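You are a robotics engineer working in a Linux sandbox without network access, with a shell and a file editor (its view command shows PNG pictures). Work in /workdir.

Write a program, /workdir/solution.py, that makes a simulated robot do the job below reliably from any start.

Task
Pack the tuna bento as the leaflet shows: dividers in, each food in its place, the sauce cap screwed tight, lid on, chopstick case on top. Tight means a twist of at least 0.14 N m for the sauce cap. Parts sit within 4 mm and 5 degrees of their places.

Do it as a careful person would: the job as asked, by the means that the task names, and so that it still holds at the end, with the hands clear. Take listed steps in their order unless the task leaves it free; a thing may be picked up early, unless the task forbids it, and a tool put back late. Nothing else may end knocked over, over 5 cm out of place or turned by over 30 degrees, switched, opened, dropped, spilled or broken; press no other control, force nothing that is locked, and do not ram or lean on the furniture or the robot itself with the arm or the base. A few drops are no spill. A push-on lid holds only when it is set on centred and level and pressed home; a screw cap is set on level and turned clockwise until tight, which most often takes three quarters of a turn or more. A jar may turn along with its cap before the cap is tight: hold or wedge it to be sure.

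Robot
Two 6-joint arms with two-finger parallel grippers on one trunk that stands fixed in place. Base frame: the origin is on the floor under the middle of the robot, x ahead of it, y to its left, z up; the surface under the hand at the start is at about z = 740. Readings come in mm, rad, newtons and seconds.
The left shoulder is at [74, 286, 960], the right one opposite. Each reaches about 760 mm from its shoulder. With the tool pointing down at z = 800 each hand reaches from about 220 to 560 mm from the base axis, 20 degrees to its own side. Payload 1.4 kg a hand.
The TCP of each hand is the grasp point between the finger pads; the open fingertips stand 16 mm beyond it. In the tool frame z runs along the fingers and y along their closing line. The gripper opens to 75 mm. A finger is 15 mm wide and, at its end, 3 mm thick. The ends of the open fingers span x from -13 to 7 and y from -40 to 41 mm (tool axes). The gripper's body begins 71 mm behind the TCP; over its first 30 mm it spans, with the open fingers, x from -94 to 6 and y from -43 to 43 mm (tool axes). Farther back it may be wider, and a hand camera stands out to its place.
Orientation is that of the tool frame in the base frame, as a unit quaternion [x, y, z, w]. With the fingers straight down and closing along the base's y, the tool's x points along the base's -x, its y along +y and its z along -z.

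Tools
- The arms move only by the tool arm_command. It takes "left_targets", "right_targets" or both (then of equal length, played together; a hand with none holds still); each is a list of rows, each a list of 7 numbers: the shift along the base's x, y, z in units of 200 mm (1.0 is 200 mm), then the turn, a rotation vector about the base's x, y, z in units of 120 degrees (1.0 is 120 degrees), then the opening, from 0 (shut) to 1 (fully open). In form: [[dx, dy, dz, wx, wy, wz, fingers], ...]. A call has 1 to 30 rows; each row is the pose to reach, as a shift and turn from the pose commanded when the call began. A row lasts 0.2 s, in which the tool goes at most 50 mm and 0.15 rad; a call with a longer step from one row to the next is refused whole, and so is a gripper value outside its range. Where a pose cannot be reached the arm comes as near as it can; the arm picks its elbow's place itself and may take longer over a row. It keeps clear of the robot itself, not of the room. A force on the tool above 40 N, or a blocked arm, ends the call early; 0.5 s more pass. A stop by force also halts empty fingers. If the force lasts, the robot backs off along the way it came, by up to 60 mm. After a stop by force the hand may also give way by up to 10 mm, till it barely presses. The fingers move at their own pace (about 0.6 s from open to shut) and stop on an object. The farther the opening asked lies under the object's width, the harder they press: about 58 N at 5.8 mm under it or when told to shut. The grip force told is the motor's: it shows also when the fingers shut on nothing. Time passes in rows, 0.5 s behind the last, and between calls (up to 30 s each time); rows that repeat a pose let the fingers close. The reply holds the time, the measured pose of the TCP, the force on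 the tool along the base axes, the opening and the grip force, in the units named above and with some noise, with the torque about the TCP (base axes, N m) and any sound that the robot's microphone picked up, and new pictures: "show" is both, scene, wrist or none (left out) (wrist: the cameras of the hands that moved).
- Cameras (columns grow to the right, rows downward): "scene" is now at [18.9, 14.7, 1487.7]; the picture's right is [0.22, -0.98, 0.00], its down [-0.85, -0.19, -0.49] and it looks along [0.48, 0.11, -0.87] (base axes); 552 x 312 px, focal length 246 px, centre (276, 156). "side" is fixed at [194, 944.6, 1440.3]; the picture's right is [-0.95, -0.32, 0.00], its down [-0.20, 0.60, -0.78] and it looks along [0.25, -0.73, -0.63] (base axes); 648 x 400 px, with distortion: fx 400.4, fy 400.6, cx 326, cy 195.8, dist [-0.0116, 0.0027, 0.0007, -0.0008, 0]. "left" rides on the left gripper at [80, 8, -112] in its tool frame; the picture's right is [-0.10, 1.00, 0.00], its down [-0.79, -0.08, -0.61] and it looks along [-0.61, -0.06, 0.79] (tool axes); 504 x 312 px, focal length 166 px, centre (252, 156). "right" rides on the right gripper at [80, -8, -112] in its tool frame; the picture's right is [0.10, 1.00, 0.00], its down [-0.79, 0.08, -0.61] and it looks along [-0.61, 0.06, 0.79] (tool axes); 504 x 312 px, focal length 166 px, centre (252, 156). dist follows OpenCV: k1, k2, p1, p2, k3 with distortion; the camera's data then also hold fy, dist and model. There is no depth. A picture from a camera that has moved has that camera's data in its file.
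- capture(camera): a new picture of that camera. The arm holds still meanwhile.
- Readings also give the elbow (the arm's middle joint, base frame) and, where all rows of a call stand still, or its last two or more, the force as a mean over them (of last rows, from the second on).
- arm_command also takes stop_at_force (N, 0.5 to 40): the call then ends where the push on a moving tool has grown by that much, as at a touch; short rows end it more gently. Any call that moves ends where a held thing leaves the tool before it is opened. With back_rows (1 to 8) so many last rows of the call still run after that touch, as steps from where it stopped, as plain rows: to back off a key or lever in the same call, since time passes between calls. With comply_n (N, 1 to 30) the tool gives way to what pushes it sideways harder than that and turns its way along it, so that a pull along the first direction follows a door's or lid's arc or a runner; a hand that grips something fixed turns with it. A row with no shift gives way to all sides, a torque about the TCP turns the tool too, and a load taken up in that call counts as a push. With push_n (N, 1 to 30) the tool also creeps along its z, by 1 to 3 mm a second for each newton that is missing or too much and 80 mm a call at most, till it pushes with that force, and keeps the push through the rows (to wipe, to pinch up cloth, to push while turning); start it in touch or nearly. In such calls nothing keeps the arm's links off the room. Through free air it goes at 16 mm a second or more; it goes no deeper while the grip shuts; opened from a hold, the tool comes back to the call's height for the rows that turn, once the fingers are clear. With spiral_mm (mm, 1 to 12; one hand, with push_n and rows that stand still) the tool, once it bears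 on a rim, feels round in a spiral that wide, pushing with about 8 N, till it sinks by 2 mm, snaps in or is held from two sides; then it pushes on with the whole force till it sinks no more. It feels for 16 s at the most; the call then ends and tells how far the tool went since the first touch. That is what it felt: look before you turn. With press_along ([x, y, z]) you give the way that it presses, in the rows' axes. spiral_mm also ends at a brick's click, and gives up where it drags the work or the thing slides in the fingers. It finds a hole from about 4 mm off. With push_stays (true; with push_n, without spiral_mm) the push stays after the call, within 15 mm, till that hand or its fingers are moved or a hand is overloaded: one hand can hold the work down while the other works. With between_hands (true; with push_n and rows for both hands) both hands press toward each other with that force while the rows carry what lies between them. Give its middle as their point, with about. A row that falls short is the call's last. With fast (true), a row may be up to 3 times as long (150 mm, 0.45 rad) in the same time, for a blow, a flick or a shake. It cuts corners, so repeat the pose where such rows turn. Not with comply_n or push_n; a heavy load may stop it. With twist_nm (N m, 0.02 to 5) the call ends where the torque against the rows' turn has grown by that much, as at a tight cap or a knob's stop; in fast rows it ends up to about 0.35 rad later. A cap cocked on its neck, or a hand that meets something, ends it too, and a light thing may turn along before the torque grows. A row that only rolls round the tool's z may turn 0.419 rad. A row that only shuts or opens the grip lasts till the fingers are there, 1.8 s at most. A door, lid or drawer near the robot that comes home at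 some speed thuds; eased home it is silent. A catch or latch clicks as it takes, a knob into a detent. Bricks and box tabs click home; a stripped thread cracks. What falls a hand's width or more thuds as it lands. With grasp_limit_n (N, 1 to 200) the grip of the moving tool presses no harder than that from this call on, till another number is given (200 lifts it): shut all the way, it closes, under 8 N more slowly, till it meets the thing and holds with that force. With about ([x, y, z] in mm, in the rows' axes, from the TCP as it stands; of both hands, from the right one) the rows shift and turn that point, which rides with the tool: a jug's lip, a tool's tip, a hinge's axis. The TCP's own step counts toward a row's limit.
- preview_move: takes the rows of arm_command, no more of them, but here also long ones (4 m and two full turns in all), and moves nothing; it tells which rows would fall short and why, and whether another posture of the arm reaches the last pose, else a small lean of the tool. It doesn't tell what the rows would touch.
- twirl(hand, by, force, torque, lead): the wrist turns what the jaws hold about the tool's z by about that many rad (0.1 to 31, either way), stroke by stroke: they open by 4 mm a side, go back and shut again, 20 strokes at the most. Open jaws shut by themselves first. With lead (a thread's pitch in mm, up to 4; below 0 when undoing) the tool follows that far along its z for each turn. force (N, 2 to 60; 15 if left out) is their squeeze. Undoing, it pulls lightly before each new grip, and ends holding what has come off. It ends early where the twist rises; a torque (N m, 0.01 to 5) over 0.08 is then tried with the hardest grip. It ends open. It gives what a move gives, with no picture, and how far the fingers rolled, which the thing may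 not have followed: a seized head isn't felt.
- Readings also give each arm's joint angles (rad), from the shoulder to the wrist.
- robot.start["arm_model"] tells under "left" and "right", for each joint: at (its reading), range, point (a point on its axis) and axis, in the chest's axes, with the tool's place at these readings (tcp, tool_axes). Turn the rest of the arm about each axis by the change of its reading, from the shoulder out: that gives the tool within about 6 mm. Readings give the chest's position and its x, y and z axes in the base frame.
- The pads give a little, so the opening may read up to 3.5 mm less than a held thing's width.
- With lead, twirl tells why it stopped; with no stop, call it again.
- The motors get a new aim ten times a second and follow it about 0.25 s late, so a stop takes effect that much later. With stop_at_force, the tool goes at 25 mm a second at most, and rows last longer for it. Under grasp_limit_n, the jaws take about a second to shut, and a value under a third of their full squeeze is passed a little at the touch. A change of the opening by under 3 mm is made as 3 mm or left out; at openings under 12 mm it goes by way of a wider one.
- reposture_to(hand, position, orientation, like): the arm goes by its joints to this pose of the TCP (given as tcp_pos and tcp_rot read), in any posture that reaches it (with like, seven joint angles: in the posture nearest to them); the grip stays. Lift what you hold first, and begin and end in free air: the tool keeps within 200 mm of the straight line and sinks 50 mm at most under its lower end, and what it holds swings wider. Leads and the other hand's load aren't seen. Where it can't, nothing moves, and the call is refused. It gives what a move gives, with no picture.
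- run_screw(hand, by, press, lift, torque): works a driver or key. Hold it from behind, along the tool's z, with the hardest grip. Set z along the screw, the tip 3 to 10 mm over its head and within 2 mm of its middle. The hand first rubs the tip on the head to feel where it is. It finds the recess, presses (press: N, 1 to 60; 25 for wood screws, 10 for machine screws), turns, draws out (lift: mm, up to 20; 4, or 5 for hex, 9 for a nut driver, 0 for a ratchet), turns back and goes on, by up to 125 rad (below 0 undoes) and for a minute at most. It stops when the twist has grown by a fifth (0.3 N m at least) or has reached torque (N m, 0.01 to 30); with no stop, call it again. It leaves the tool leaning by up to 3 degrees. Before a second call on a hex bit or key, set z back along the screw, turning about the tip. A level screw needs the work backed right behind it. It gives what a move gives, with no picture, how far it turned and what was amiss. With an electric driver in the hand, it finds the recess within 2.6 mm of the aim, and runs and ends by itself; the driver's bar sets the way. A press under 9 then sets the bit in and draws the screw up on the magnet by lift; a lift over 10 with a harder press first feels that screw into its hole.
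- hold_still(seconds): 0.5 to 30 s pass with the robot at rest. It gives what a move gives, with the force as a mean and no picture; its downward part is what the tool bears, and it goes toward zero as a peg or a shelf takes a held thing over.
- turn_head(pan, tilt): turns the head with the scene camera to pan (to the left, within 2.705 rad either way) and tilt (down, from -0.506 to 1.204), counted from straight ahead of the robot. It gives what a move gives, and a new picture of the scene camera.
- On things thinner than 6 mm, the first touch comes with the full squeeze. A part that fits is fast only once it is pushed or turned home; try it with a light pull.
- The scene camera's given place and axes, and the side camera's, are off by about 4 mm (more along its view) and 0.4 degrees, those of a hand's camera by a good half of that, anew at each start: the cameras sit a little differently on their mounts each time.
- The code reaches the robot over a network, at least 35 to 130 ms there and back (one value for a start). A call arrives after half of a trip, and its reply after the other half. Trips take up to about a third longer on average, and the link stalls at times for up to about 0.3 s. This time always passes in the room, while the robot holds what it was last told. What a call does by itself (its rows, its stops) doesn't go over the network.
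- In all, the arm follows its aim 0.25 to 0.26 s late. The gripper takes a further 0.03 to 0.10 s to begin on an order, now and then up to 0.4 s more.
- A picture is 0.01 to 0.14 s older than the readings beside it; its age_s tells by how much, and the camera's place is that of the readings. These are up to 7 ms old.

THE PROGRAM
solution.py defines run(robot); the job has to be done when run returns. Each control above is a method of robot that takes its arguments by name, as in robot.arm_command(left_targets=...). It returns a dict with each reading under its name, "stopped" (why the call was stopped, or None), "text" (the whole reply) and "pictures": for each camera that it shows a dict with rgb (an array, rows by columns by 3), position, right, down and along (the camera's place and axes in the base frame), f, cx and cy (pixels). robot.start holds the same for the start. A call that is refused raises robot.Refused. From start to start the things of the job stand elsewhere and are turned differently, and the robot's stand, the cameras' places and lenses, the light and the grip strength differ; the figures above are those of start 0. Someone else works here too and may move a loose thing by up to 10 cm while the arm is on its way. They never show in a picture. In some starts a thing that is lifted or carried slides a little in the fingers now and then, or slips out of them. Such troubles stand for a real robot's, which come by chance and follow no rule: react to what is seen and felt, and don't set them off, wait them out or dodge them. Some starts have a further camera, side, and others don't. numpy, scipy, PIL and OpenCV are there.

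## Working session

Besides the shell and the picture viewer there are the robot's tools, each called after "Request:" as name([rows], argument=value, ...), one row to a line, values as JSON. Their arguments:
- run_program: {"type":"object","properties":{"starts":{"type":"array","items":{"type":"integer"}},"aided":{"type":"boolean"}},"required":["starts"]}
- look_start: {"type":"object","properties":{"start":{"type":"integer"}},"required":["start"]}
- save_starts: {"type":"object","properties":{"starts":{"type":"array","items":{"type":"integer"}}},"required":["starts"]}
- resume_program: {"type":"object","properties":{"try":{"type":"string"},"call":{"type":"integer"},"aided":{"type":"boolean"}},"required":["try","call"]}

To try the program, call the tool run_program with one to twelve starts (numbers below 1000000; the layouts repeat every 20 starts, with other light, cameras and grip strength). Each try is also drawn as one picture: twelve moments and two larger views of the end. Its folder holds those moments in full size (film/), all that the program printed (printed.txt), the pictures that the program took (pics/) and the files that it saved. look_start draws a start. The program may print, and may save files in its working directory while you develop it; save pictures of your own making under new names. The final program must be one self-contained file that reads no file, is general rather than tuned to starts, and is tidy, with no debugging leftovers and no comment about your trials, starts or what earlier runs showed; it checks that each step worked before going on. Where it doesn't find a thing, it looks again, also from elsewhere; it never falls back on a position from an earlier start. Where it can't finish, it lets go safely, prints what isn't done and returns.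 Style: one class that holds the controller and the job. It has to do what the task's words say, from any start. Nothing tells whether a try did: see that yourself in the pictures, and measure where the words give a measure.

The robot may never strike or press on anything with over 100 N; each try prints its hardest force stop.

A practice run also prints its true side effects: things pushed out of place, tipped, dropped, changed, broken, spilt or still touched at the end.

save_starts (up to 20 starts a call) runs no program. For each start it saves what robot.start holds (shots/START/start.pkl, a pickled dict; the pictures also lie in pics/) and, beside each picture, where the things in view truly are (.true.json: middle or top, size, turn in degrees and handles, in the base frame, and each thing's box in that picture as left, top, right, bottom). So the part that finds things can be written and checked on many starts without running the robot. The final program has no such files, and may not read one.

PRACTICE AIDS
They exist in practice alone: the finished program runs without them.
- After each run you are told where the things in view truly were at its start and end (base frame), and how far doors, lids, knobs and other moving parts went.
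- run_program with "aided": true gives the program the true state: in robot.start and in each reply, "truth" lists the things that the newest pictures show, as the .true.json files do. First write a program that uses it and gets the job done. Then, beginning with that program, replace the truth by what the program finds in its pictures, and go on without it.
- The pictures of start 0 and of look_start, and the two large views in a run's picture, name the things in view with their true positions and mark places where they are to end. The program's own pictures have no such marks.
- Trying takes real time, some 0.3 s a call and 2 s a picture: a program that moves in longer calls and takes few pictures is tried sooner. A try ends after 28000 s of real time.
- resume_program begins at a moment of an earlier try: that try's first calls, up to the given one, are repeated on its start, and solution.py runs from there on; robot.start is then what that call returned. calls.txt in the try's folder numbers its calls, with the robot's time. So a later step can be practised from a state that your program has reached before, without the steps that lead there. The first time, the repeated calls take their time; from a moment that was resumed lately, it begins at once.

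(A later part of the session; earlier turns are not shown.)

View /workdir/tmp/a.png

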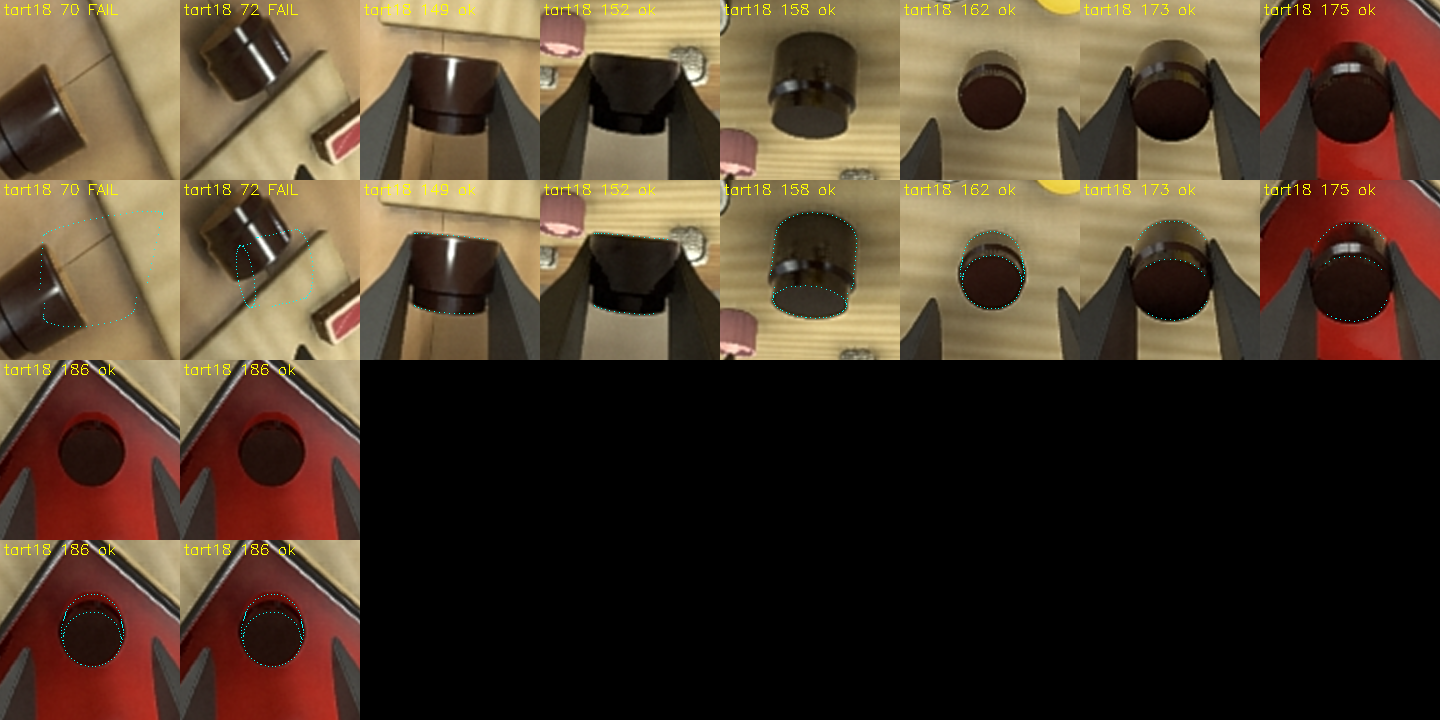

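```bash
cd /workdir; cat src/00_head.py src/05_arm.py src/10_shapes.py
```

```text
"""Packs the tuna bento as its leaflet shows.

The left arm assembles; the right arm hands it the things that lie beyond its reach.  The arms' readings
are a few degrees off, so one Kalman filter estimates their errors together with the places of all things,
from the edges of known shapes in the hand cameras' pictures.  Lengths are in mm, angles in rad.
"""
from contextlib import suppress
from itertools import islice
from types import SimpleNamespace

import cv2
import numpy as np
from numpy.linalg import inv, norm
from scipy.spatial.transform import Rotation

DEG = np.pi / 180
TABLE_Z, BOARD_Z = 740.0, 750.0
BOARD_HALF = np.array([161.4, 441, 5])


# ---------------------------------------------------------------- rigid poses (4 x 4, any leading axes)

def shift(x=0.0, y=0.0, z=0.0):
    out = np.zeros(np.broadcast(x, y, z).shape + (4, 4)) + np.eye(4)
    out[..., 0, 3], out[..., 1, 3], out[..., 2, 3] = x, y, z
    return out


def turn(axis, angle):
    a, b = (axis + 1) % 3, (axis + 2) % 3
    out = np.zeros(np.shape(angle) + (4, 4)) + np.eye(4)
    out[..., a, a] = out[..., b, b] = np.cos(angle)
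    out[..., b, a], out[..., a, b] = np.sin(angle), -np.sin(angle)
    return out


def twist(step):
    """The pose for a shift and a rotation vector."""
    step = np.array(step, float)
    out = shift(step[..., 0], step[..., 1], step[..., 2])
    spin = Rotation.from_rotvec(step[..., 3:].reshape(-1, 3))
    out[..., :3, :3] = spin.as_matrix().reshape(step.shape[:-1] + (3, 3))
    return out


def untwist(pose):
    spin = Rotation.from_matrix(pose[..., :3, :3].reshape(-1, 3, 3)).as_rotvec()
    return np.concatenate([pose[..., :3, 3], spin.reshape(pose.shape[:-2] + (3,))], -1)


def carry(pose, points):
    return points @ np.swapaxes(pose[..., :3, :3], -1, -2) + pose[..., None, :3, 3]


def unit(vectors):
    return vectors / (norm(vectors, axis=-1, keepdims=True) + 1e-9)


def yaw_of(pose):
    return np.arctan2(pose[..., 1, 0] - pose[..., 0, 1], pose[..., 0, 0] + pose[..., 1, 1])


def tilt_of(pose):
    return np.arccos(np.clip(pose[..., 2, 2], -1, 1))


def wrap(angle, period=2 * np.pi):
    return (angle + period / 2) % period - period / 2


def grid(*axes):
    """All combinations of the axes' values, one flat array for each axis."""
    return [values.ravel() for values in np.meshgrid(*axes, indexing='ij')]


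# ---------------------------------------------------------------- the arm

SIDE = {'left': 1, 'right': -1}
JOINT_LOW = np.array([-2.0, -1.3, 0.45, -1.47, -1.4, -1.99])
JOINT_HIGH = np.array([2.0, 1.9, 2.9, 1.49, 1.4, 1.99])
FLIP = np.diag([-1.0, 1, -1, 1])
CAMERA_MOUNT = {'left': twist([79.5, 8.0, -111.5, -0.4964, -0.5476, 1.6019]),
                'right': twist([79.5, -7.7, -112.0, -0.5334, -0.4840, 1.4158])}


def links(hand, q):
    """Poses of shoulder, elbow, pitch joint, wrist and tool."""
    q = np.moveaxis(np.asarray(q), -1, 0)
    shoulder = shift(60, 300 * SIDE[hand], 960) @ turn(2, q[0]) @ shift(20)
    elbow = shoulder @ turn(1, q[1]) @ shift(z=264)
    pitch = elbow @ turn(1, q[2] - np.pi / 2) @ shift(245, 0, 60)
    wrist = pitch @ turn(1, q[3] - np.pi / 2) @ shift(z=-74)
    tool = wrist @ turn(0, q[4]) @ turn(2, q[5]) @ FLIP @ shift(44, 0, 166.3)
    return shoulder, elbow, pitch, wrist, tool


def forward(hand, q):
    return links(hand, q)[-1]


def inverse(hand, tool):
    """Joint angles for a tool pose; one that is too far gives an elbow angle below its range."""
    wrist = shift(-60, -300 * SIDE[hand], -960) @ tool @ shift(-44, 0, -166.3) @ FLIP
    pan = np.arctan2(wrist[..., 1, 3], wrist[..., 0, 3])
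    m = turn(2, -pan) @ wrist
    pitch = np.arctan2(m[..., 0, 2], m[..., 2, 2])
    out, up = m[..., 0, 3] - 20 + 74 * np.sin(pitch), m[..., 2, 3] + 74 * np.cos(pitch)
    span, upper, fore = np.hypot(out, up), 264.0, np.hypot(245, 60)
    lift = np.arctan2(out, up) - np.arccos(np.clip((upper**2 + span**2 - fore**2) / (2 * upper * span), -1, 1))
    bend = np.arccos(np.clip((span**2 - upper**2 - fore**2) / (2 * upper * fore), -1, 1)) + np.arctan2(60, 245)
    return np.stack([pan, lift, bend, pitch + np.pi - lift - bend, -np.arcsin(np.clip(m[..., 1, 2], -1, 1)),
                     np.arctan2(m[..., 1, 0], m[..., 1, 1])], -1)


def joint_margin(q):
    return np.minimum(q - JOINT_LOW, JOINT_HIGH - q).min(-1)


def gravity_load(hand, q):
    """Torque of the arm's own weight on each joint, N m."""
    shoulder, elbow, pitch, _, tool = links(hand, q)
    base = inv(shoulder)
    elbow, pitch, gripper = base @ elbow, base @ pitch, base @ tool @ shift(-34, 0, -116)
    at_pitch = 0.0108 * (gripper - pitch)[..., 0, 3]
    at_elbow = at_pitch + 0.02 * (pitch - elbow)[..., 0, 3]
    none = 0 * at_pitch
    return np.stack([none, at_elbow + 0.032 * elbow[..., 0, 3], at_elbow, at_pitch,
                     -0.0108 * gripper[..., 1, 3], none], -1)


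def friction_lag(hand, q):
    """How far each joint comes to rest behind its command."""
    return (np.array([5.5, 6, 6, 10, 14.5, 13]) + np.array([0, 2, 1.3, 0, 0, 0]) * abs(gravity_load(hand, q))) / 1e3


# An arm's errors, six numbers each: joint offset, sag per N m, play, wander, camera mount, arm base.
ERROR_MEAN = DEG * np.array([[0] * 6, [0, 0.03, 0, 0.4, 0.05, 0], [0.16, 0.07, 0.04, 0.04, 0.09, 0.08],
                             [0] * 6, [0] * 6, [0] * 6]).ravel()
ERROR_SPREAD = np.r_[DEG * np.array([1.2, 1.8, 1.8, 2.8, 2.2, 2.5, 0, 0.08, 0.15, 0.3, 0.4, 0]),
                     DEG * np.array([0.05] * 6 + [0.1, 0.12, 0.14, 0.2, 0.2, 0.2]),
                     [1.6, 1.3, 2.0], [0.25 * DEG] * 3, [2.5, 2.5, 2.0], [0.35 * DEG] * 3]
WANDER = slice(18, 24)


def true_tool(hand, q, slack, errors):
    """The tool's pose at these readings; slack tells at which end of its play each joint stands."""
    offset, sag, play, wander, _, base = np.moveaxis(errors.reshape(errors.shape[:-1] + (6, 6)), -2, 0)
    load = gravity_load(hand, q)
    droop = sag * load + np.array([0, 0, 0, 0.08, 0.08, 0]) * DEG * np.tanh(load / 0.08)
    foot = shift(60, 300 * SIDE[hand], 900)
    return foot @ twist(base) @ inv(foot) @ forward(hand, q + offset + droop - play * slack + wander)


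def true_mount(hand, errors):
    return CAMERA_MOUNT[hand] @ twist(errors[..., 24:30])


def finger_points(opening, step):
    """Points on the edges of both fingers, in the tool's frame."""
    height = np.r_[np.arange(0, 48, step), 48, 60, 73, 87]
    front = np.interp(height, [0, 8, 16, 29, 43, 87], [-8, -11, -14, -22, -35, -78])
    rear = np.interp(height, [0, 8, 16], [4, 6, 7])
    thick = np.interp(height, [0, 12, 43, 87], [3, 3.7, 10, 21])
    half = opening / 2 + 0 * height
    lines = [(front, half), (front, half + 3), ((front + rear) / 2, half + thick), (rear, half + thick), (rear, half)]
    one = np.vstack([np.c_[x, y, 16 - height] for x, y in lines])
    return np.stack([one, one * [1, -1, 1]])


BODY_POINTS = np.vstack([np.c_[tuple(grid(np.linspace(-94, 6, 6), np.linspace(-46, 46, 5), [-71, -101]))],
                         np.c_[tuple(grid([-84, -44, -4], [-40, 0, 40], [-140, -180, -220]))],
                         np.c_[tuple(grid([30, 55, 75], [-22, 0, 22], [-104, -150]))],
                         [(x, y, z) for x, z in ((92, -105), (104, -120), (104, -150)) for y in (-22, 0, 22)]])


# ---------------------------------------------------------------- shapes

# Colour of each material as brightness, red over green and green over blue (see colour_features, times 100):
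# means, spreads and the three correlations.
COLOURS = {
    'board': (0, 3.4, 7.6, 16, 0.7, 0.9, -0.4, -0.3, 0.6),
    'table': (-24, 8.3, 10.1, 18, 1.3, 1.2, -0.6, -0.35, 0.7),
    'floor': (-115, 17, 9, 25, 4, 2, -0.3, -0.2, 0.8),
    'grey': (-45, 0, 0.5, 35, 1.3, 2, -0.2, -0.2, 0.6),
    'red': (-77, 52, 4, 28, 7, 1.2, -0.65, 0, 0.26),
    'black': (-130, 1.5, 6, 40, 2, 4, 0, -0.5, 0.4),
    'brown': (-115, 10, 6, 30, 4.5, 3, -0.7, -0.4, 0.3),
    'flesh': (-45, 28, -0.7, 22, 7, 1.3, -0.85, 0.4, -0.5),
    'fat': (15, 6, 3.3, 20, 1.8, 1.3, -0.5, -0.3, 0),
    'crust': (-75, 10, 11, 30, 2.8, 2.8, -0.7, -0.8, 0.7),
    'yellow': (-3, 5.5, 21, 26, 2.4, 3.5, -0.78, -0.2, 0.5),
    'white': (15, 0, 2, 22, 0.9, 1.5, -0.37, -0.59, -0.1),
    'green': (-41, -9.7, 19, 30, 4.6, 7, 0.3, -0.41, -0.9),
    'pink': (-10, 11, 0.7, 28, 2.1, 1.5, -0.57, -0.31, -0.16),
}
# Glossy materials mirror what is around them, and so may look like any of several others.
GLOSSY = {'lacquer': ('red', 'flesh', 'pink'), 'lacquer side': ('red', 'flesh', 'brown', 'floor', 'crust'),
          'black lacquer': ('black', 'grey'), 'rice': ('white', 'grey'),
          'glazed flesh': ('flesh', 'pink'), 'glazed fat': ('fat', 'white'),
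          'seared': ('crust', 'brown', 'floor'), 'dark gloss': ('brown', 'floor'), 'glare': ('black', 'grey', 'white')}
MATERIALS = list(COLOURS) + list(GLOSSY) + ['sauce', 'mirror', 'lining']


def solid(rings, place=np.eye(4), traced=None, posts=slice(None)):
    """Faces and edges of a stack of rounded rectangles.

    A ring is (half x, half y, corner radius, z, material up to the next ring).  traced names the rings
    whose edges are to be looked for, and posts the bands between them whose upright edges are; all, if left out.
    """
    angle = (np.arange(4)[:, None] + np.linspace(0, 1, 7)).ravel() * np.pi / 2
    corner = np.repeat([[1, 1], [-1, 1], [-1, -1], [1, -1]], 7, 0)
    rim = np.c_[np.cos(angle), np.sin(angle)]
    nodes = np.array([carry(place, np.c_[corner * [x - r, y - r] + r * rim, np.full(28, z)])
                      for x, y, r, z, _ in rings])
    after = np.roll(nodes, -1, 1)
    faces = np.stack([nodes[:-1], after[:-1], after[1:], nodes[1:]], 2).reshape(-1, 4, 3)
    index = np.arange(len(faces)).reshape(-1, 28)
    area = norm(np.cross(faces[:, 2] - faces[:, 0], faces[:, 3] - faces[:, 1]), axis=1) / 2
    pairs = [(nodes[k, j], after[k, j], index[k - 1, j], index[k, j])
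             for k in traced or range(1, len(rings) - 1) for j in range(28)]
    for k, band in list(enumerate(index))[posts]:
        wide = [j for j in range(28) if area[band[j]] > 1e-6]
        pairs += [(nodes[k, j], nodes[k + 1, j], band[before], band[j]) for before, j in zip(np.roll(wide, 1), wide)]
    pairs = [pair for pair in pairs if area[list(pair[2:])].min() > 1e-6]
    return SimpleNamespace(faces=faces, area=area, ends=np.array([pair[:2] for pair in pairs]).reshape(-1, 2, 3),
                           sides=np.array([pair[2:] for pair in pairs], int).reshape(-1, 2),
                           material=np.repeat([MATERIALS.index(ring[4]) for ring in rings[:-1]], 28))


def block(x, y, r, z, material, place=np.eye(4), bevel=0.0):
    """A block of one material about its middle, by its half sizes."""
    wall = [(x, y, r, -z, material), (x, y, r, z - bevel, material)]
    top = [(x - bevel, y - bevel, max(r - bevel, 0), z, material)] if bevel else []
    return solid([(0, 0, 0, -z, material)] + wall + top + [(0, 0, 0, z, material)], place)


def disc(*profile, **edges):
    return solid([(r, r, r, z, material) for r, z, material in profile], **edges)


def shape(solids, half, period, boxes=None, count=360, lined=False, panes=()):
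    """A thing's looks and bulk.  period is the turn about z after which it looks the same (0: any turn);
    boxes, as (middle, half sizes), stand for it where it hides or blocks something; panes block but don't hide.
    Behind the edges of a lined shape lies its own lining."""
    start = np.cumsum([0] + [len(part.faces) for part in solids])
    faces, area, material = (np.concatenate([getattr(part, key) for part in solids])
                             for key in ('faces', 'area', 'material'))
    normal = unit(np.cross(faces[:, 2] - faces[:, 0], faces[:, 3] - faces[:, 1]))
    pick = np.searchsorted(np.cumsum(area), (np.arange(count) + 0.5) / count * area.sum())
    u, v = (np.arange(count) * np.array([[0.7549], [0.5698]]) % 1)[..., None]
    a, b, c, d = np.moveaxis(faces[pick], 1, 0)
    near, far = norm(b - a, axis=1, keepdims=True), norm(c - d, axis=1, keepdims=True)
    v = v * (near + far) / (near + np.sqrt(near**2 + v * (far**2 - near**2)) + 1e-9)
    return SimpleNamespace(
        half=np.array(half, float), period=period, lined=lined, small=max(half) < 50,
        boxes=np.array(boxes or [((0, 0, 0), half)], float), panes=np.array(panes, float),
        normal=normal, middle=faces.mean(1), material=material, ends=np.concatenate([part.ends for part in solids]),
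        sides=np.concatenate([part.sides + first for part, first in zip(solids, start)]),
        points=(1 - v) * (a + u * (b - a)) + v * (d + u * (c - d)), face=pick, patch=area.sum() / count)


def frame_boxes(x, y, wall, low, high):
    z, half = (low + high) / 2, (high - low) / 2
    return ([((0, side * (y - wall / 2), z), (x, wall / 2, half)) for side in (-1, 1)]
            + [((side * (x - wall / 2), 0, z), (wall / 2, y, half)) for side in (-1, 1)])


def cup(material):
    return shape([disc((0, -13, material), (16.3, -13, material), (17.5, 13, material), (0, 13, material))],
                 (17.5, 17.5, 13), 0)


def divider(x, y=0, top='lacquer'):
    return solid([(0, 0, 0, -17, top), (x, 2.5, 0, -17, 'lacquer side'), (x, 2.5, 0, 17, top), (0, 0, 0, 17, top)],
                 shift(y=y), traced=[2])


def lid():
    rings = [(118.6, 83.1, 0, -11), (118.6, 83.1, 0, -5), (123.5, 88, 0, -5), (123.5, 88, 0, -1), (113.7, 78.2, 0, -1)]
    frame = solid([ring + ('black lacquer',) for ring in rings], traced=[2, 3], posts=slice(0))
    rails = [((0, y, 5), (44.5, 1.8, 6)) for y in (-14.7, 14.7)]
    return shape([frame] + [block(x, y, 0, z, 'black lacquer', shift(*middle)) for middle, (x, y, z) in rails],
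                 (123.5, 88, 11), np.pi, frame_boxes(123.5, 88, 10, -8, -1) + rails, 900,
                 panes=[((0, 0, -6), (118, 83, 5))])


def rice_ball():
    end = [(0, 0, 0, 24), (7, 6, 5, 24), (12, 11, 8, 22), (14.7, 13.7, 9.5, 18), (15.5, 14.5, 10, 12),
           (14.8, 13.8, 10, 5)]
    rings = [(x, y, r, -z) for x, y, r, z in end] + end[::-1]
    return shape([solid([ring + ('black' if k == 5 else 'rice',) for k, ring in enumerate(rings)],
                        turn(0, np.pi / 2))], (15.5, 24, 14.5), np.pi)


FLOOR_Z = -17.5
SHAPES = {
    'box': shape([solid([(123.5, 88, 3, -27.5, 'black'), (123.5, 88, 3, 27.5, 'black'), (119.4, 83.6, 0, 27.5, 'red'),
                         (119.4, 83.6, 0, -17.5, 'lining'), (0, 0, 0, -17.5, 'lining')], traced=[2], posts=slice(0))],
                 (123.5, 88, 27.5), np.pi,
                 frame_boxes(123.5, 88, 4, -27.5, 27.5) + [((0, 0, -22.5), (123.5, 88, 5))], 900, True),
    'lid': lid(),
    'long divider': shape([divider(117.5)], (117.5, 2.5, 17), np.pi),
    'short divider': shape([divider(82)], (82, 2.5, 17), np.pi),
    'rack': shape([divider(x, y, 'lacquer side') for x, y in ((117.5, 38), (82, 0), (82, -38))], (117.5, 40, 17),
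                  2 * np.pi, count=900),
    'tuna': shape([solid([(0, 0, 0, -8, 'seared'), (11, 22, 2, -8, 'seared'), (11, 22, 2, 8, 'glazed fat'),
                          (7.5, 18.5, 0.5, 8, 'glazed flesh'), (0, 0, 0, 8, 'glazed flesh')])], (11, 22, 8), np.pi),
    'omelette': shape([block(13, 21, 5, 11, 'yellow', bevel=1.5)], (13, 21, 11), np.pi),
    'rice ball': rice_ball(),
    'roll': shape([disc((0, -12, 'green'), (5.5, -12, 'white'), (16, -12, 'black'), (16, 12, 'white'),
                        (5.5, 12, 'green'), (0, 12, 'green'))], (16, 16, 12), 0),
    'bean cup': cup('green'),
    'ginger cup': cup('pink'),
    'pot': shape([disc((0, -14.5, 'mirror'), (17.8, -14.5, 'mirror'), (17.8, 5, 'mirror'), (15.8, 14.5, 'mirror'),
                       posts=slice(2)),
                  disc((15.8, 8, 'mirror'), (15.8, 14.5, 'sauce'), (0, 14.5, 'sauce'))], (18, 18, 14.5), 0),
    'closed pot': shape([disc((0, -16.8, 'mirror'), (17.8, -16.8, 'mirror'), (17.8, 7.2, 'yellow'), (19.4, 7.2, 'yellow'),
                              (19.4, 16.8, 'yellow'), (0, 16.8, 'yellow'), traced=[1, 3, 4])], (19.4, 19.4, 16.8), 0),
    'cap': shape([block(19.4, 19.4, 19.4, 4.8, 'yellow')], (19.4, 19.4, 4.8), 0),
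    'case': shape([block(100, 11, 2, 9, 'lacquer', bevel=1.5)], (100, 11, 9), np.pi),
}
```

```bash
cd /workdir; cat src/15_vision.py src/16_room.py src/17_match.py src/18_grips.py
```

```text
# ---------------------------------------------------------------- pictures

LEVELS = 44
CELL = 3.0
OPPONENT = np.array([[0.7, -0.7, 0], [0.4, 0.4, -0.8], [0.23, 0.23, 0.23]], np.float32)


def colour_features(rgb):
    total = rgb.sum(-1) + 30
    return 100 * np.stack([np.log(total / 480), (rgb[..., 0] - rgb[..., 1]) / total,
                           (rgb[..., 1] - rgb[..., 2]) / total], -1)


def colour_table():
    """For each material and colour bin: from 1 (looks like it) to -1 (looks like something else)."""
    level = (np.arange(LEVELS) + 0.5)**2 * 400 / LEVELS**2
    features = colour_features(np.c_[tuple(grid(level, level, level))])
    fits = []
    for values in COLOURS.values():
        mean, spread, (ya, yb, ab) = np.reshape(values, (3, 3))
        cov = np.outer(spread, spread) * [[1, ya, yb], [ya, 1, ab], [yb, ab, 1]] + np.diag([0, 0.4, 0.4])
        away = features - mean
        fits.append(-4 * np.log1p((away @ inv(cov) * away).sum(1) / 5) - np.log(np.linalg.det(cov)) / 2)
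    fits = np.array(fits)
    rivals = [np.delete(fits, k, 0).max(0).clip(-13) for k in range(len(fits))]
    table = np.clip((fits - rivals + 1.2) / 2.5, -1, 1).astype(np.float32)
    glossy = [table[[MATERIALS.index(name) for name in names]].max(0) for names in GLOSSY.values()]
    red, dark, glare = glossy[0], glossy[-2], np.minimum(glossy[-1], 0.1)
    return np.r_[table, glossy, [np.maximum(dark, glare), 0.6 * dark.clip(0), np.maximum(red, glare)]]


LIKENESS = colour_table()


def board_balance(pixels):
    """Gains that give the board its usual hue, from pixels most of which show it; None if they are too few."""
    pixels = pixels[(pixels[:, 1] > 50) & (pixels[:, 0] < 252)] + 1.0
    hue = pixels / pixels[:, 1:2] / [1.105, 1, 0.765]
    hue = hue[(abs(hue[:, 0] - 1) < 0.2) & (abs(hue[:, 2] - 1) < 0.25)]
    if len(hue) < 150:
        return None
    return 1 / np.median(hue[hue[:, 0] < np.quantile(hue[:, 0], 0.25) + 0.04], 0)


def make_view(picture):
    pose = shift(*picture['position'])
    pose[:3, :3] = Rotation.from_matrix(np.c_[picture['right'], picture['down'], picture['along']]).as_matrix()
    return SimpleNamespace(pose=pose, hand=None, f=picture['f'], centre=np.array([picture['cx'], picture['cy']]) - 0.5,
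                           bins=picture['rgb'].reshape(-1, 3), free=np.ones(picture['rgb'].shape[:2], np.uint8))


def develop(view, rgb, gains):
    """Evens out light and colour cast, and sorts the pixels into colour bins."""
    rgb = rgb.astype(np.float32) * (gains * 105 / rgb.mean()).astype(np.float32)
    level = np.minimum(np.sqrt(cv2.GaussianBlur(rgb, (0, 0), 0.5) / 400) * LEVELS, LEVELS - 1).astype(np.int32)
    view.bins = level.reshape(-1, 3) @ np.array([LEVELS**2, LEVELS, 1], np.int32)
    view.colour = cv2.GaussianBlur(rgb @ OPPONENT.T, (0, 0), 0.6)


def project(view, points):
    """Pixels of points given in the camera's frame."""
    return points[..., :2] / np.maximum(points[..., 2:], 1) * view.f + view.centre


def look_up(view, pixels):
    """Colour bins at these pixels, and whether the pixels show the room rather than the hand."""
    rows, columns = view.free.shape
    u, v = np.moveaxis((pixels + 0.5).astype(np.int32), -1, 0)
    inside = (u > 0) & (u < columns - 1) & (v > 0) & (v < rows - 1)
    index = np.where(inside, v * columns + u, 0)
    return view.bins[index], inside & (view.free.ravel()[index] > 0)


def mask_hand(view, opening):
    """Marks the pixels that the view's own fingers and gripper cover."""
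    to_camera = inv(CAMERA_MOUNT[view.hand])
    parts = [finger[(finger[:, 2] <= top) & (finger[:, 2] >= top - 30)]
             for finger in finger_points(opening, 6) for top in (16, -2, -26, -44)]
    for part in parts + [np.c_[tuple(grid([-94, 8], [-48, 48], [-69, -101]))]]:
        hull = cv2.convexHull(project(view, carry(to_camera, part)).round().astype(np.int32))
        cv2.fillConvexPoly(view.free, hull, 0)
        cv2.polylines(view.free, [hull], True, 0, 7)


def hidden(eye, points, blocks):
    """Which points lie behind one of the blocks, which are (inverse poses, half sizes)."""
    into, half = blocks
    if not len(half):
        return np.zeros(len(points), bool)
    start = carry(into, eye[None])
    ray = carry(into, points) - start + 1e-9
    enter, leave = (-np.sign(ray) * half[:, None] - start) / ray, (np.sign(ray) * half[:, None] - start) / ray
    enter, leave = enter.max(-1), leave.min(-1)
    return ((enter < leave) & (enter > 0) & (enter < 1 - 2.5 / norm(ray, axis=-1))).any(0)


def agreement(view, shape, poses, blocks):
    """How many pixels speak for each pose less those against it, and how many pixels the shape covers in view.

    poses and blocks are in the camera's frame; what is hidden is judged at the first pose.
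    """
    points = carry(poses[0], shape.points)
    keep = (shape.normal[shape.face] @ poses[0, :3, :3].T * unit(points)).sum(1) < 0.45
    keep[keep] = ~hidden(np.zeros(3), points[keep], blocks)
    if shape.lined:
        keep &= ~hidden(inv(poses[0])[:3, 3], shape.points, (shift(*-shape.boxes[:, 0].T), shape.boxes[:, 1] - 1))
    poses, face = poses.astype(np.float32), shape.face[keep]
    points = carry(poses, shape.points[keep].astype(np.float32))
    normals = shape.normal[face].astype(np.float32) @ np.swapaxes(poses[:, :3, :3], 1, 2)
    bins, seen = look_up(view, project(view, points))
    cover = np.maximum(-np.einsum('pnk,pnk->pn', normals, points), 0) / np.maximum(points[..., 2], 30)**3
    cover = cover * (seen & (points[..., 2] > 30)) * shape.patch * view.f**2
    return (cover * LIKENESS[shape.material[face], bins]).sum(1), cover.sum(1)


def search(view, shape, pose, cov, blocks, rng, rounds=5, count=160):
    """The pose near this one (camera frame; cov in the shape's own) that the colours speak for most.

    Returns the pose, the agreeing area in square mm and the share of the visible area that agrees.
    """
    def rate(steps):
        return np.array(agreement(view, shape, pose @ twist(steps), blocks)) * (max(pose[2, 3], 30) / view.f)**2

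    size = 4 * np.prod(np.sort(shape.half)[1:])
    root = np.linalg.cholesky(cov + 1e-10 * np.eye(6))
    mean, spread = np.zeros(6), 1.3 * np.eye(6)
    for _ in range(rounds):
        draws = np.vstack([mean, mean + rng.standard_normal((count, 6)) @ spread.T])
        merit = 40 * rate(draws @ root.T)[0] / size - (draws**2).sum(1) / 2
        best = draws[np.argsort(-merit)[:count // 10]]
        mean = np.average(best, 0, np.linspace(1, 0.1, len(best)))
        spread = np.linalg.cholesky(np.cov(best.T) + 0.1 * spread @ spread.T)
    area, cover = rate((root @ mean)[None])[:, 0]
    return pose @ twist(root @ mean), area, area / max(cover, 0.15 * size)


def edge_points(view, shape, pose, blocks):
    """Points along the edges that show at this pose, their normals in the picture, and the faces on either side."""
    facing = ((inv(pose)[:3, 3] - shape.middle) * shape.normal).sum(1) > 0
    sides = np.where(facing[shape.sides[:, :1]], shape.sides, shape.sides[:, ::-1])
    crease = facing[sides[:, 1]] | shape.lined
    shows = facing[sides[:, 0]] & (~crease | (np.diff(shape.material[sides])[:, 0] != 0))
    length = np.cumsum(norm(shape.ends[:, 1] - shape.ends[:, 0], axis=1) * shows)
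    count = int(np.clip(length[-1] / 2, 2, 240))
    along = (np.arange(count) + 0.5) / count * length[-1]
    edge = np.searchsorted(length, along)
    tangent = unit(shape.ends[edge, 1] - shape.ends[edge, 0])
    points = shape.ends[edge, 1] - tangent * (length[edge] - along)[:, None]
    seen = carry(pose, points)
    pixels = project(view, seen)
    normal = unit(project(view, carry(pose, points + tangent)) - pixels)[:, ::-1] * [1, -1]
    inward = project(view, carry(pose, points + unit(shape.middle[sides[edge, 0]] - points))) - pixels
    normal *= -np.sign((inward * normal).sum(1, keepdims=True))
    keep = look_up(view, pixels)[1] & (seen[:, 2] > 30) & ~hidden(np.zeros(3), seen, blocks)
    return points[keep], pixels[keep], normal[keep], shape.material[sides[edge[keep]]], crease[edge[keep]]


def find_edges(view, shape, pixels, normal, materials, crease, reach, sharp=False):
    """Offset of the picture's edge along each normal, and its weight.

    The materials' likeness tells roughly where the edge is; the steepest change of colour tells exactly.
    With sharp, any strong change of colour counts too: shade and mirroring disguise the materials.
    """
    steps = np.arange(-reach - 3, reach + 3.01, 0.5)
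    line = (pixels[:, None] + normal[:, None] * steps[:, None]).astype(np.float32)
    bins, seen = look_up(view, line)
    colour = cv2.remap(view.colour, line[..., 0], line[..., 1], cv2.INTER_CUBIC, borderMode=cv2.BORDER_REPLICATE)
    belongs = np.where(crease[:, None], (LIKENESS[materials[:, :1], bins] - LIKENESS[materials[:, 1:], bins]) / 2,
                       LIKENESS[np.unique(shape.material)[:, None, None], bins].max(0))
    drop = sum(belongs[:, 6 - k:len(steps) - 6 - k] - belongs[:, 6 + k:len(steps) - 6 + k] for k in (1, 2, 3, 4)) / 8
    if sharp:
        contrast = norm(colour[:, 3:-9] - colour[:, 9:-3], axis=2) / (colour[:, 6:-6, 2] + 15)
        drop = np.maximum(drop, 0.3 * drop) + 0.7 * np.tanh(contrast / 0.4)
    rows = np.arange(len(pixels))[:, None]
    rough = (drop * (1 - 0.3 * (steps[6:-6] / reach)**2)).argmax(1)[:, None] + 6
    near = colour[rows, rough + np.arange(-6, 7)]
    profile = (near * unit(near[:, 2:5].sum(1) - near[:, 8:11].sum(1))[:, None]).sum(-1)
    slope = profile[:, :-4] - profile[:, 4:]
    peak = slope[:, 1:-1].argmax(1)[:, None] + 1
    before, top, after = slope[rows, peak + [-1, 0, 1]].T
    offset = steps[rough + peak - 4][:, 0] + (before - after) / 4 / np.minimum(before - 2 * top + after, -1e-3)
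    good = (top > 4) & (top >= np.maximum(before, after)) & seen[rows, rough + [-3, 3]].all(1)
    good &= drop[rows, rough - 6][:, 0] > 0.25
    return np.where(good, offset, 0), good / (0.3 + 5 / np.maximum(top, 1))**2


def fit_edges(view, shape, pose, cov, blocks, reaches=(4, 3, 2, 2)):
    """Fits the shape's edges, starting from a pose (camera frame) that is known within cov.

    Returns the pose that the edges alone ask for, its information matrix and the share of edge points found.
    A seventh unknown takes up how much blur widens the outline.
    """
    prior = np.zeros((7, 7))
    prior[:6, :6], prior[6, 6] = inv(cov + 1e-8 * np.eye(6)), 1 / 0.45**2
    state = np.zeros(7)
    for reach in reaches:
        now = pose @ twist(state[:6])
        points, pixels, normal, materials, crease = edge_points(view, shape, now, blocks)
        if len(points) < 12:
            return pose, np.zeros((6, 6)), 0.0
        offset, weight = find_edges(view, shape, pixels, normal, materials, crease, reach, shape.small)
        seen = carry(now, points)
        pull = np.c_[normal, -(normal * seen[:, :2]).sum(1) / seen[:, 2]] * view.f / seen[:, 2:] @ now[:3, :3]
        slopes = np.c_[pull, np.cross(points, pull), ~crease | shape.lined]
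        wanted = offset + slopes[:, :6] @ state[:6]
        for _ in range(4):
            miss = wanted - slopes @ state
            weighted = slopes.T * weight * min(1, 60 / len(points)) / (1 + (miss / (0.25 * reach))**2)
            info, force = weighted @ slopes, weighted @ wanted
            state = np.linalg.solve(info + prior, force)
    share = np.mean((weight > 0) & (abs(wanted - slopes @ state) < 0.9))
    blur = info[:6, 6] / (info[6, 6] + prior[6, 6])
    info, force = info[:6, :6] - np.outer(blur, info[6, :6]), force[:6] - blur * force[6]
    return pose @ twist(np.linalg.solve(info + 1e-3 * prior[:6, :6], force + 1e-3 * prior[:6, :6] @ state[:6])), \
        info, share


# ---------------------------------------------------------------- distances

def distances(points, solids):
    """Distance of each point from the nearest solid (pose, half sizes, corner radius), up to 60 mm."""
    flat = points.reshape(-1, 3).astype(np.float32)
    least, low, high = np.full(len(flat), 60.0), flat.min(0, initial=1e4), flat.max(0, initial=-1e4)
    for pose, half, corner in solids:
        middle, extent = pose[:3, 3], abs(pose[:3, :3]) @ half + 60
        if (middle - extent < high).all() and (middle + extent > low).all():
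            near = np.flatnonzero(abs(flat[:, 2] - middle[2]) < extent[2])
            near = near[(abs(flat[near, :2] - middle[:2]) < extent[:2]).all(1)]
            x, y, z = (abs((flat[near] - middle) @ pose[:3, :3]) - half + [corner, corner, 0]).T
            side = np.hypot(x.clip(0), y.clip(0)) + np.minimum(np.maximum(x, y), 0) - corner
            gap = np.hypot(side.clip(0), z.clip(0)) + np.minimum(np.maximum(side, z), 0)
            least[near] = np.minimum(least[near], gap)
    return least.reshape(points.shape[:-1])


def hand_points(opening, step=5):
    """Balls (x, y, z, radius) that stand for the hand, in the tool's frame."""
    fingers = finger_points(opening, step).reshape(-1, 3)
    return np.r_[np.c_[fingers, np.zeros(len(fingers))], np.c_[BODY_POINTS, np.full(len(BODY_POINTS), 8)]]


def opened(balls, openings):
    """The points of a shut hand's balls, with the fingers moved to each of these openings."""
    sides = np.repeat([1, -1, 0], [(len(balls) - len(BODY_POINTS)) // 2] * 2 + [len(BODY_POINTS)])
    return balls[:, :3] + sides[:, None] * [0, 0.5, 0] * openings[..., None, None]


def corner_points(shape, step=12):
    """Points along the edges of the shape's bulk."""
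    x, y, z = shape.half
    if not shape.period:
        angle, height = grid(np.arange(16) * np.pi / 8, [-z, z])
        return np.c_[x * np.cos(angle), x * np.sin(angle), height]
    points = np.c_[tuple(grid(*(np.linspace(-1, 1, int(2 * half / step) + 2) for half in shape.half)))]
    return points[(abs(points) == 1).sum(1) >= 2] * shape.half


def straight(start, goal, step, slow=True):
    """Poses along a straight way, at most step mm apart, closer together towards the end."""
    way = untwist(inv(start) @ goal)
    count = max(norm(way[:3]) / step, norm(way[3:]) * 250 / step, 1)
    share = np.linspace(0, 1, int(count) + 2)[1:]
    return start @ twist((share * (1.6 - 0.6 * share) if slow else share)[:, None] * way)


def covered(view, blocks):
    """A copy of the view in which these blocks (camera frame) count as not seen."""
    rows, columns = view.free.shape
    v, u = grid(np.arange(2, rows, 4), np.arange(2, columns, 4))
    behind = hidden(np.zeros(3), 2e3 * np.c_[(np.c_[u, v] - view.centre) / view.f, np.ones(len(u))], blocks)
    behind = cv2.resize(behind.reshape(rows // 4, -1).astype(np.uint8), (columns, rows))
    return SimpleNamespace(**{**vars(view), 'free': view.free * (1 - behind)})


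def resting_turns(kind, tumbled):
    """The ways in which a thing may lie, upright first, each with the height of its middle.

    Things that look alike from above and below, or from all sides, have fewer ways that can be told apart.
    """
    shape = SHAPES[kind]
    x, y, z = shape.half
    ways = [(np.eye(4), z)]
    if shape.small and kind not in ('rice ball', 'cap'):
        ways += [(turn(1, np.pi / 2), x)] + [(turn(1, np.pi), z)] * (tumbled and kind not in ('roll', 'omelette'))
    if kind.endswith('divider') and tumbled:
        ways += [(turn(0, np.pi / 2), y)]
    return ways


def outline_share(view, shape, pose, blocks):
    """The share of the shape's edges that the picture shows at this pose (camera frame)."""
    _, pixels, normal, materials, crease = edge_points(view, shape, pose, blocks)
    if len(pixels) < 8:
        return 0.0
    return np.mean(find_edges(view, shape, pixels, normal, materials, crease, 2)[1] > 0)


def matches(sights, shape, rest, ground, count):
    """Places and yaws at which the shape's top, turned by `rest`, matches the pictures best.

    ground is a grid of points, CELL apart, at the height of that top.
    """
    cells, points = ground.shape[:2], ground.reshape(-1, 3).astype(np.float32)
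    upward = (shape.normal[shape.face] @ rest[2, :3]).clip(0)
    materials = np.unique(shape.material[shape.face[upward > 0.3]])
    maps, weights = np.zeros((len(materials), len(points)), np.float32), 1e-4
    for view, to_camera, _ in sights:
        seen = carry(to_camera.astype(np.float32), points)
        bins, free = look_up(view, project(view, seen))
        weight = free * (seen[:, 2] > 30) * (view.f / norm(seen, axis=1))**2 * (unit(seen) @ to_camera[:3, 2])**4
        maps, weights = maps + LIKENESS[materials[:, None], bins] * weight, weights + weight
    maps = ((maps - 1e-4) / weights).astype(np.float32).reshape(-1, *cells)
    maps -= np.array([cv2.GaussianBlur(each, (0, 0), 30 / CELL) for each in maps])
    reach = int(norm(shape.half) / CELL) + 1
    span = shape.period if rest[2, 2]**2 > 0.5 else 2 * np.pi
    best, best_yaw = np.full(cells, -np.inf), np.zeros(cells)
    for yaw in np.arange(0, span + 1e-3, min(0.5, 6 / shape.half.max())):
        spots = (carry(turn(2, yaw) @ rest, shape.points)[:, :2] / CELL).round().astype(int) + reach
        score = 0
        for material, likeness in zip(materials, maps):
            kernel = np.zeros((2 * reach + 1,) * 2, np.float32)
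            np.add.at(kernel, tuple(spots.T), upward * (shape.material[shape.face] == material) * shape.patch)
            score = score + cv2.filter2D(likeness, -1, kernel, borderType=cv2.BORDER_CONSTANT)
        best_yaw[score > best], best = yaw, np.maximum(best, score)
    found = []
    while len(found) < count and best.max() > 0:
        cell = np.unravel_index(best.argmax(), cells)
        found.append(shift(*ground[cell][:2]) @ turn(2, best_yaw[cell]) @ rest)
        best[norm(ground - ground[cell], axis=2) < 24] = 0
    return found


# ---------------------------------------------------------------- grips and places

HOVER = 55.0
FINE = np.array([1.0, 1.0, 1.5, 0.02, 0.02, 0.02])
PITCHES = np.array([-45, -35, -25, -16, -8, 0, 8, 16, 25, 33, 40, 45, 48]) * DEG
# Where things are taken if not across their middle: x, y, z, the hand's heading, width, depth of the tips, cost.
HANDLES = {
    'box': [(0, y, 20, heading, 4.6, 16, 0) for y in (-85.8, 85.8) for heading in (0, 180)]
    + [(x, y, 20, heading, 4.6, 16, 0.8) for x in (-121.5, 121.5) for y in (-25, 25) for heading in (90, 270)],
    'long divider': [(34, 0, 13, 180, 5, 16, 0), (-34, 0, 13, 0, 5, 16, 0)],
    'short divider': [(x, 0, 13, heading, 5, 16, 0.5 * ((x > 0) == (heading == 0)))
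                      for x in (-24, 24) for heading in (0, 180)],
    'lid': [(0, 0, 5, heading, 33, 3.5, 0) for heading in (0, 180)]
    + [(0, y, 5, heading, 3.6, 3.5, 3) for y in (-14.7, 14.7) for heading in (0, 180)],
    'case': [(x, 0, 0, heading, 22, depth, cost) for heading in (0, 180)
             for x, depth, cost in ((0, 4.5, 0), (0, -4.5, 1.2), (-60, 4.5, 0.8), (60, 4.5, 0.8))],
    'closed pot': [(0, 0, 12, heading, 38.8, 3.5, 0) for heading in range(0, 360, 15)],
}
SQUEEZE = {'box': 58, 'long divider': 58, 'short divider': 58, 'lid': 30, 'case': 25, 'pot': 15, 'cap': 30,
           'closed pot': 30}
SOFT_SQUEEZE = 3.5
# The leaflet's places: x to the right and y to the back for someone who faces the gold fan, and the turn.
PLACES = {'long divider': [(0, 0, 0)], 'short divider': [(-40.2, 0, 90), (40.2, 0, 90)],
          'tuna': [(-24.5, 43, 0), (24.5, 43, 0), (0, 43, 0)], 'omelette': [(64, 43, 0), (98, 43, 0)],
          'rice ball': [(-99, 43, 0), (-63, 43, 0)], 'ginger cup': [(18.75, -43, 0)], 'bean cup': [(-18.75, -43, 0)],
          'roll': [(-99, -43, 0), (-63, -43, 0)], 'pot': [(81, -43, 0)]}
LID_PLACE, CASE_PLACE = shift(z=32.5), shift(z=40.5)
# The left arm's joint angles at which it shows the pot to the right hand, and the twist that it gives the cap.
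SHOWING, TIGHT = np.array([-0.35, 0.52, 1.7, 0.15, -0.55, 0]), 0.2


def resting_frame(shape, pose):
    """The turn, in a thing's own frame, whose z is the axis that points most nearly up."""
    up = pose[2, :3]
    if abs(up[2]) > norm(up[:2]):
        return turn(1, np.pi * (up[2] < 0))
    heading = np.arctan2(up[1], up[0])
    return turn(2, np.round(heading / (np.pi / 2)) * np.pi / 2 if shape.period else heading) @ turn(1, np.pi / 2)


def levelled(shape, pose):
    """The pose set level on the side that is lowest, with the middle at z = 0, and the middle's height over that side."""
    rest = resting_frame(shape, pose)
    level = shift(*pose[:2, 3]) @ turn(2, yaw_of(pose @ rest)) @ inv(rest)
    return level, abs(level[2, :3]) @ shape.half if shape.period else shape.half[2 * int(abs(level[2, 2]) > 0.5)]


def handles(kind, pose):
    """Where a thing that lies like this can be taken: poses in its frame whose y is the closing line, and for
    each the width, the depth of the fingertips, the cost, and how far along and up the grip may be shifted."""
    shape = SHAPES[kind]
    rest = resting_frame(shape, pose) if shape.small else np.eye(4)
    half = abs(rest[:3, :3].T) @ shape.half if shape.period else np.roll(shape.half, int(abs(rest[2, 2]) < 0.5))
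    circular = not shape.period and abs(rest[2, 2]) > 0.5
    if kind in HANDLES and (shape.period or circular):
        rows = [row + (0, 0) for row in HANDLES[kind]]
    else:
        deepest = max(half[2] - 4.5, 3)
        rows = [(0, 0, 0, heading, 2 * half[int(heading % 180 == 0)], depth, 0.1 * (deepest - depth),
                 max(half[int(heading % 180 > 0)] - 9, 0) * (not circular), 0.3 * half[2])
                for heading in range(0, 360, 15 if circular else 90) for depth in {deepest, 3, 0.5}]
    x, y, z, heading, *figures = np.array(rows).T
    return rest @ shift(x, y, z) @ turn(2, heading * DEG), np.array(figures).T


def grip_poses(anchors, figures, draws):
    """The tool's poses for grips at these handles, the same once the pads have set the thing straight between
    them, and their costs.  A draw is pitch, skew, incline and the shares of the shifts along and up."""
    (_, depth, cost, along, rise), (pitch, skew, incline, *shares) = figures.T, draws.T
    along, rise = along * shares[0], rise * shares[1]
    anchors, hand = anchors @ shift(along, 0, rise), turn(1, pitch) @ FLIP @ shift(2.5, 0, depth - 16)
    return (anchors @ turn(2, skew) @ turn(0, incline) @ hand, anchors @ turn(0, incline / 2 * (rise > 0)) @ hand,
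            cost + 1.2 * abs(pitch) + 4 * abs(skew) + 4 * abs(incline) + 0.06 * abs(along) + 0.15 * rise)


def backed(tools, distance):
    """The tool's poses drawn upward by this distance, in the plane of its fingers."""
    way = unit([0, 0, 1] - tools[..., :3, 1] * tools[..., 2:3, 1]) * np.asarray(distance)[..., None]
    return shift(*np.moveaxis(way, -1, 0)) @ tools
```

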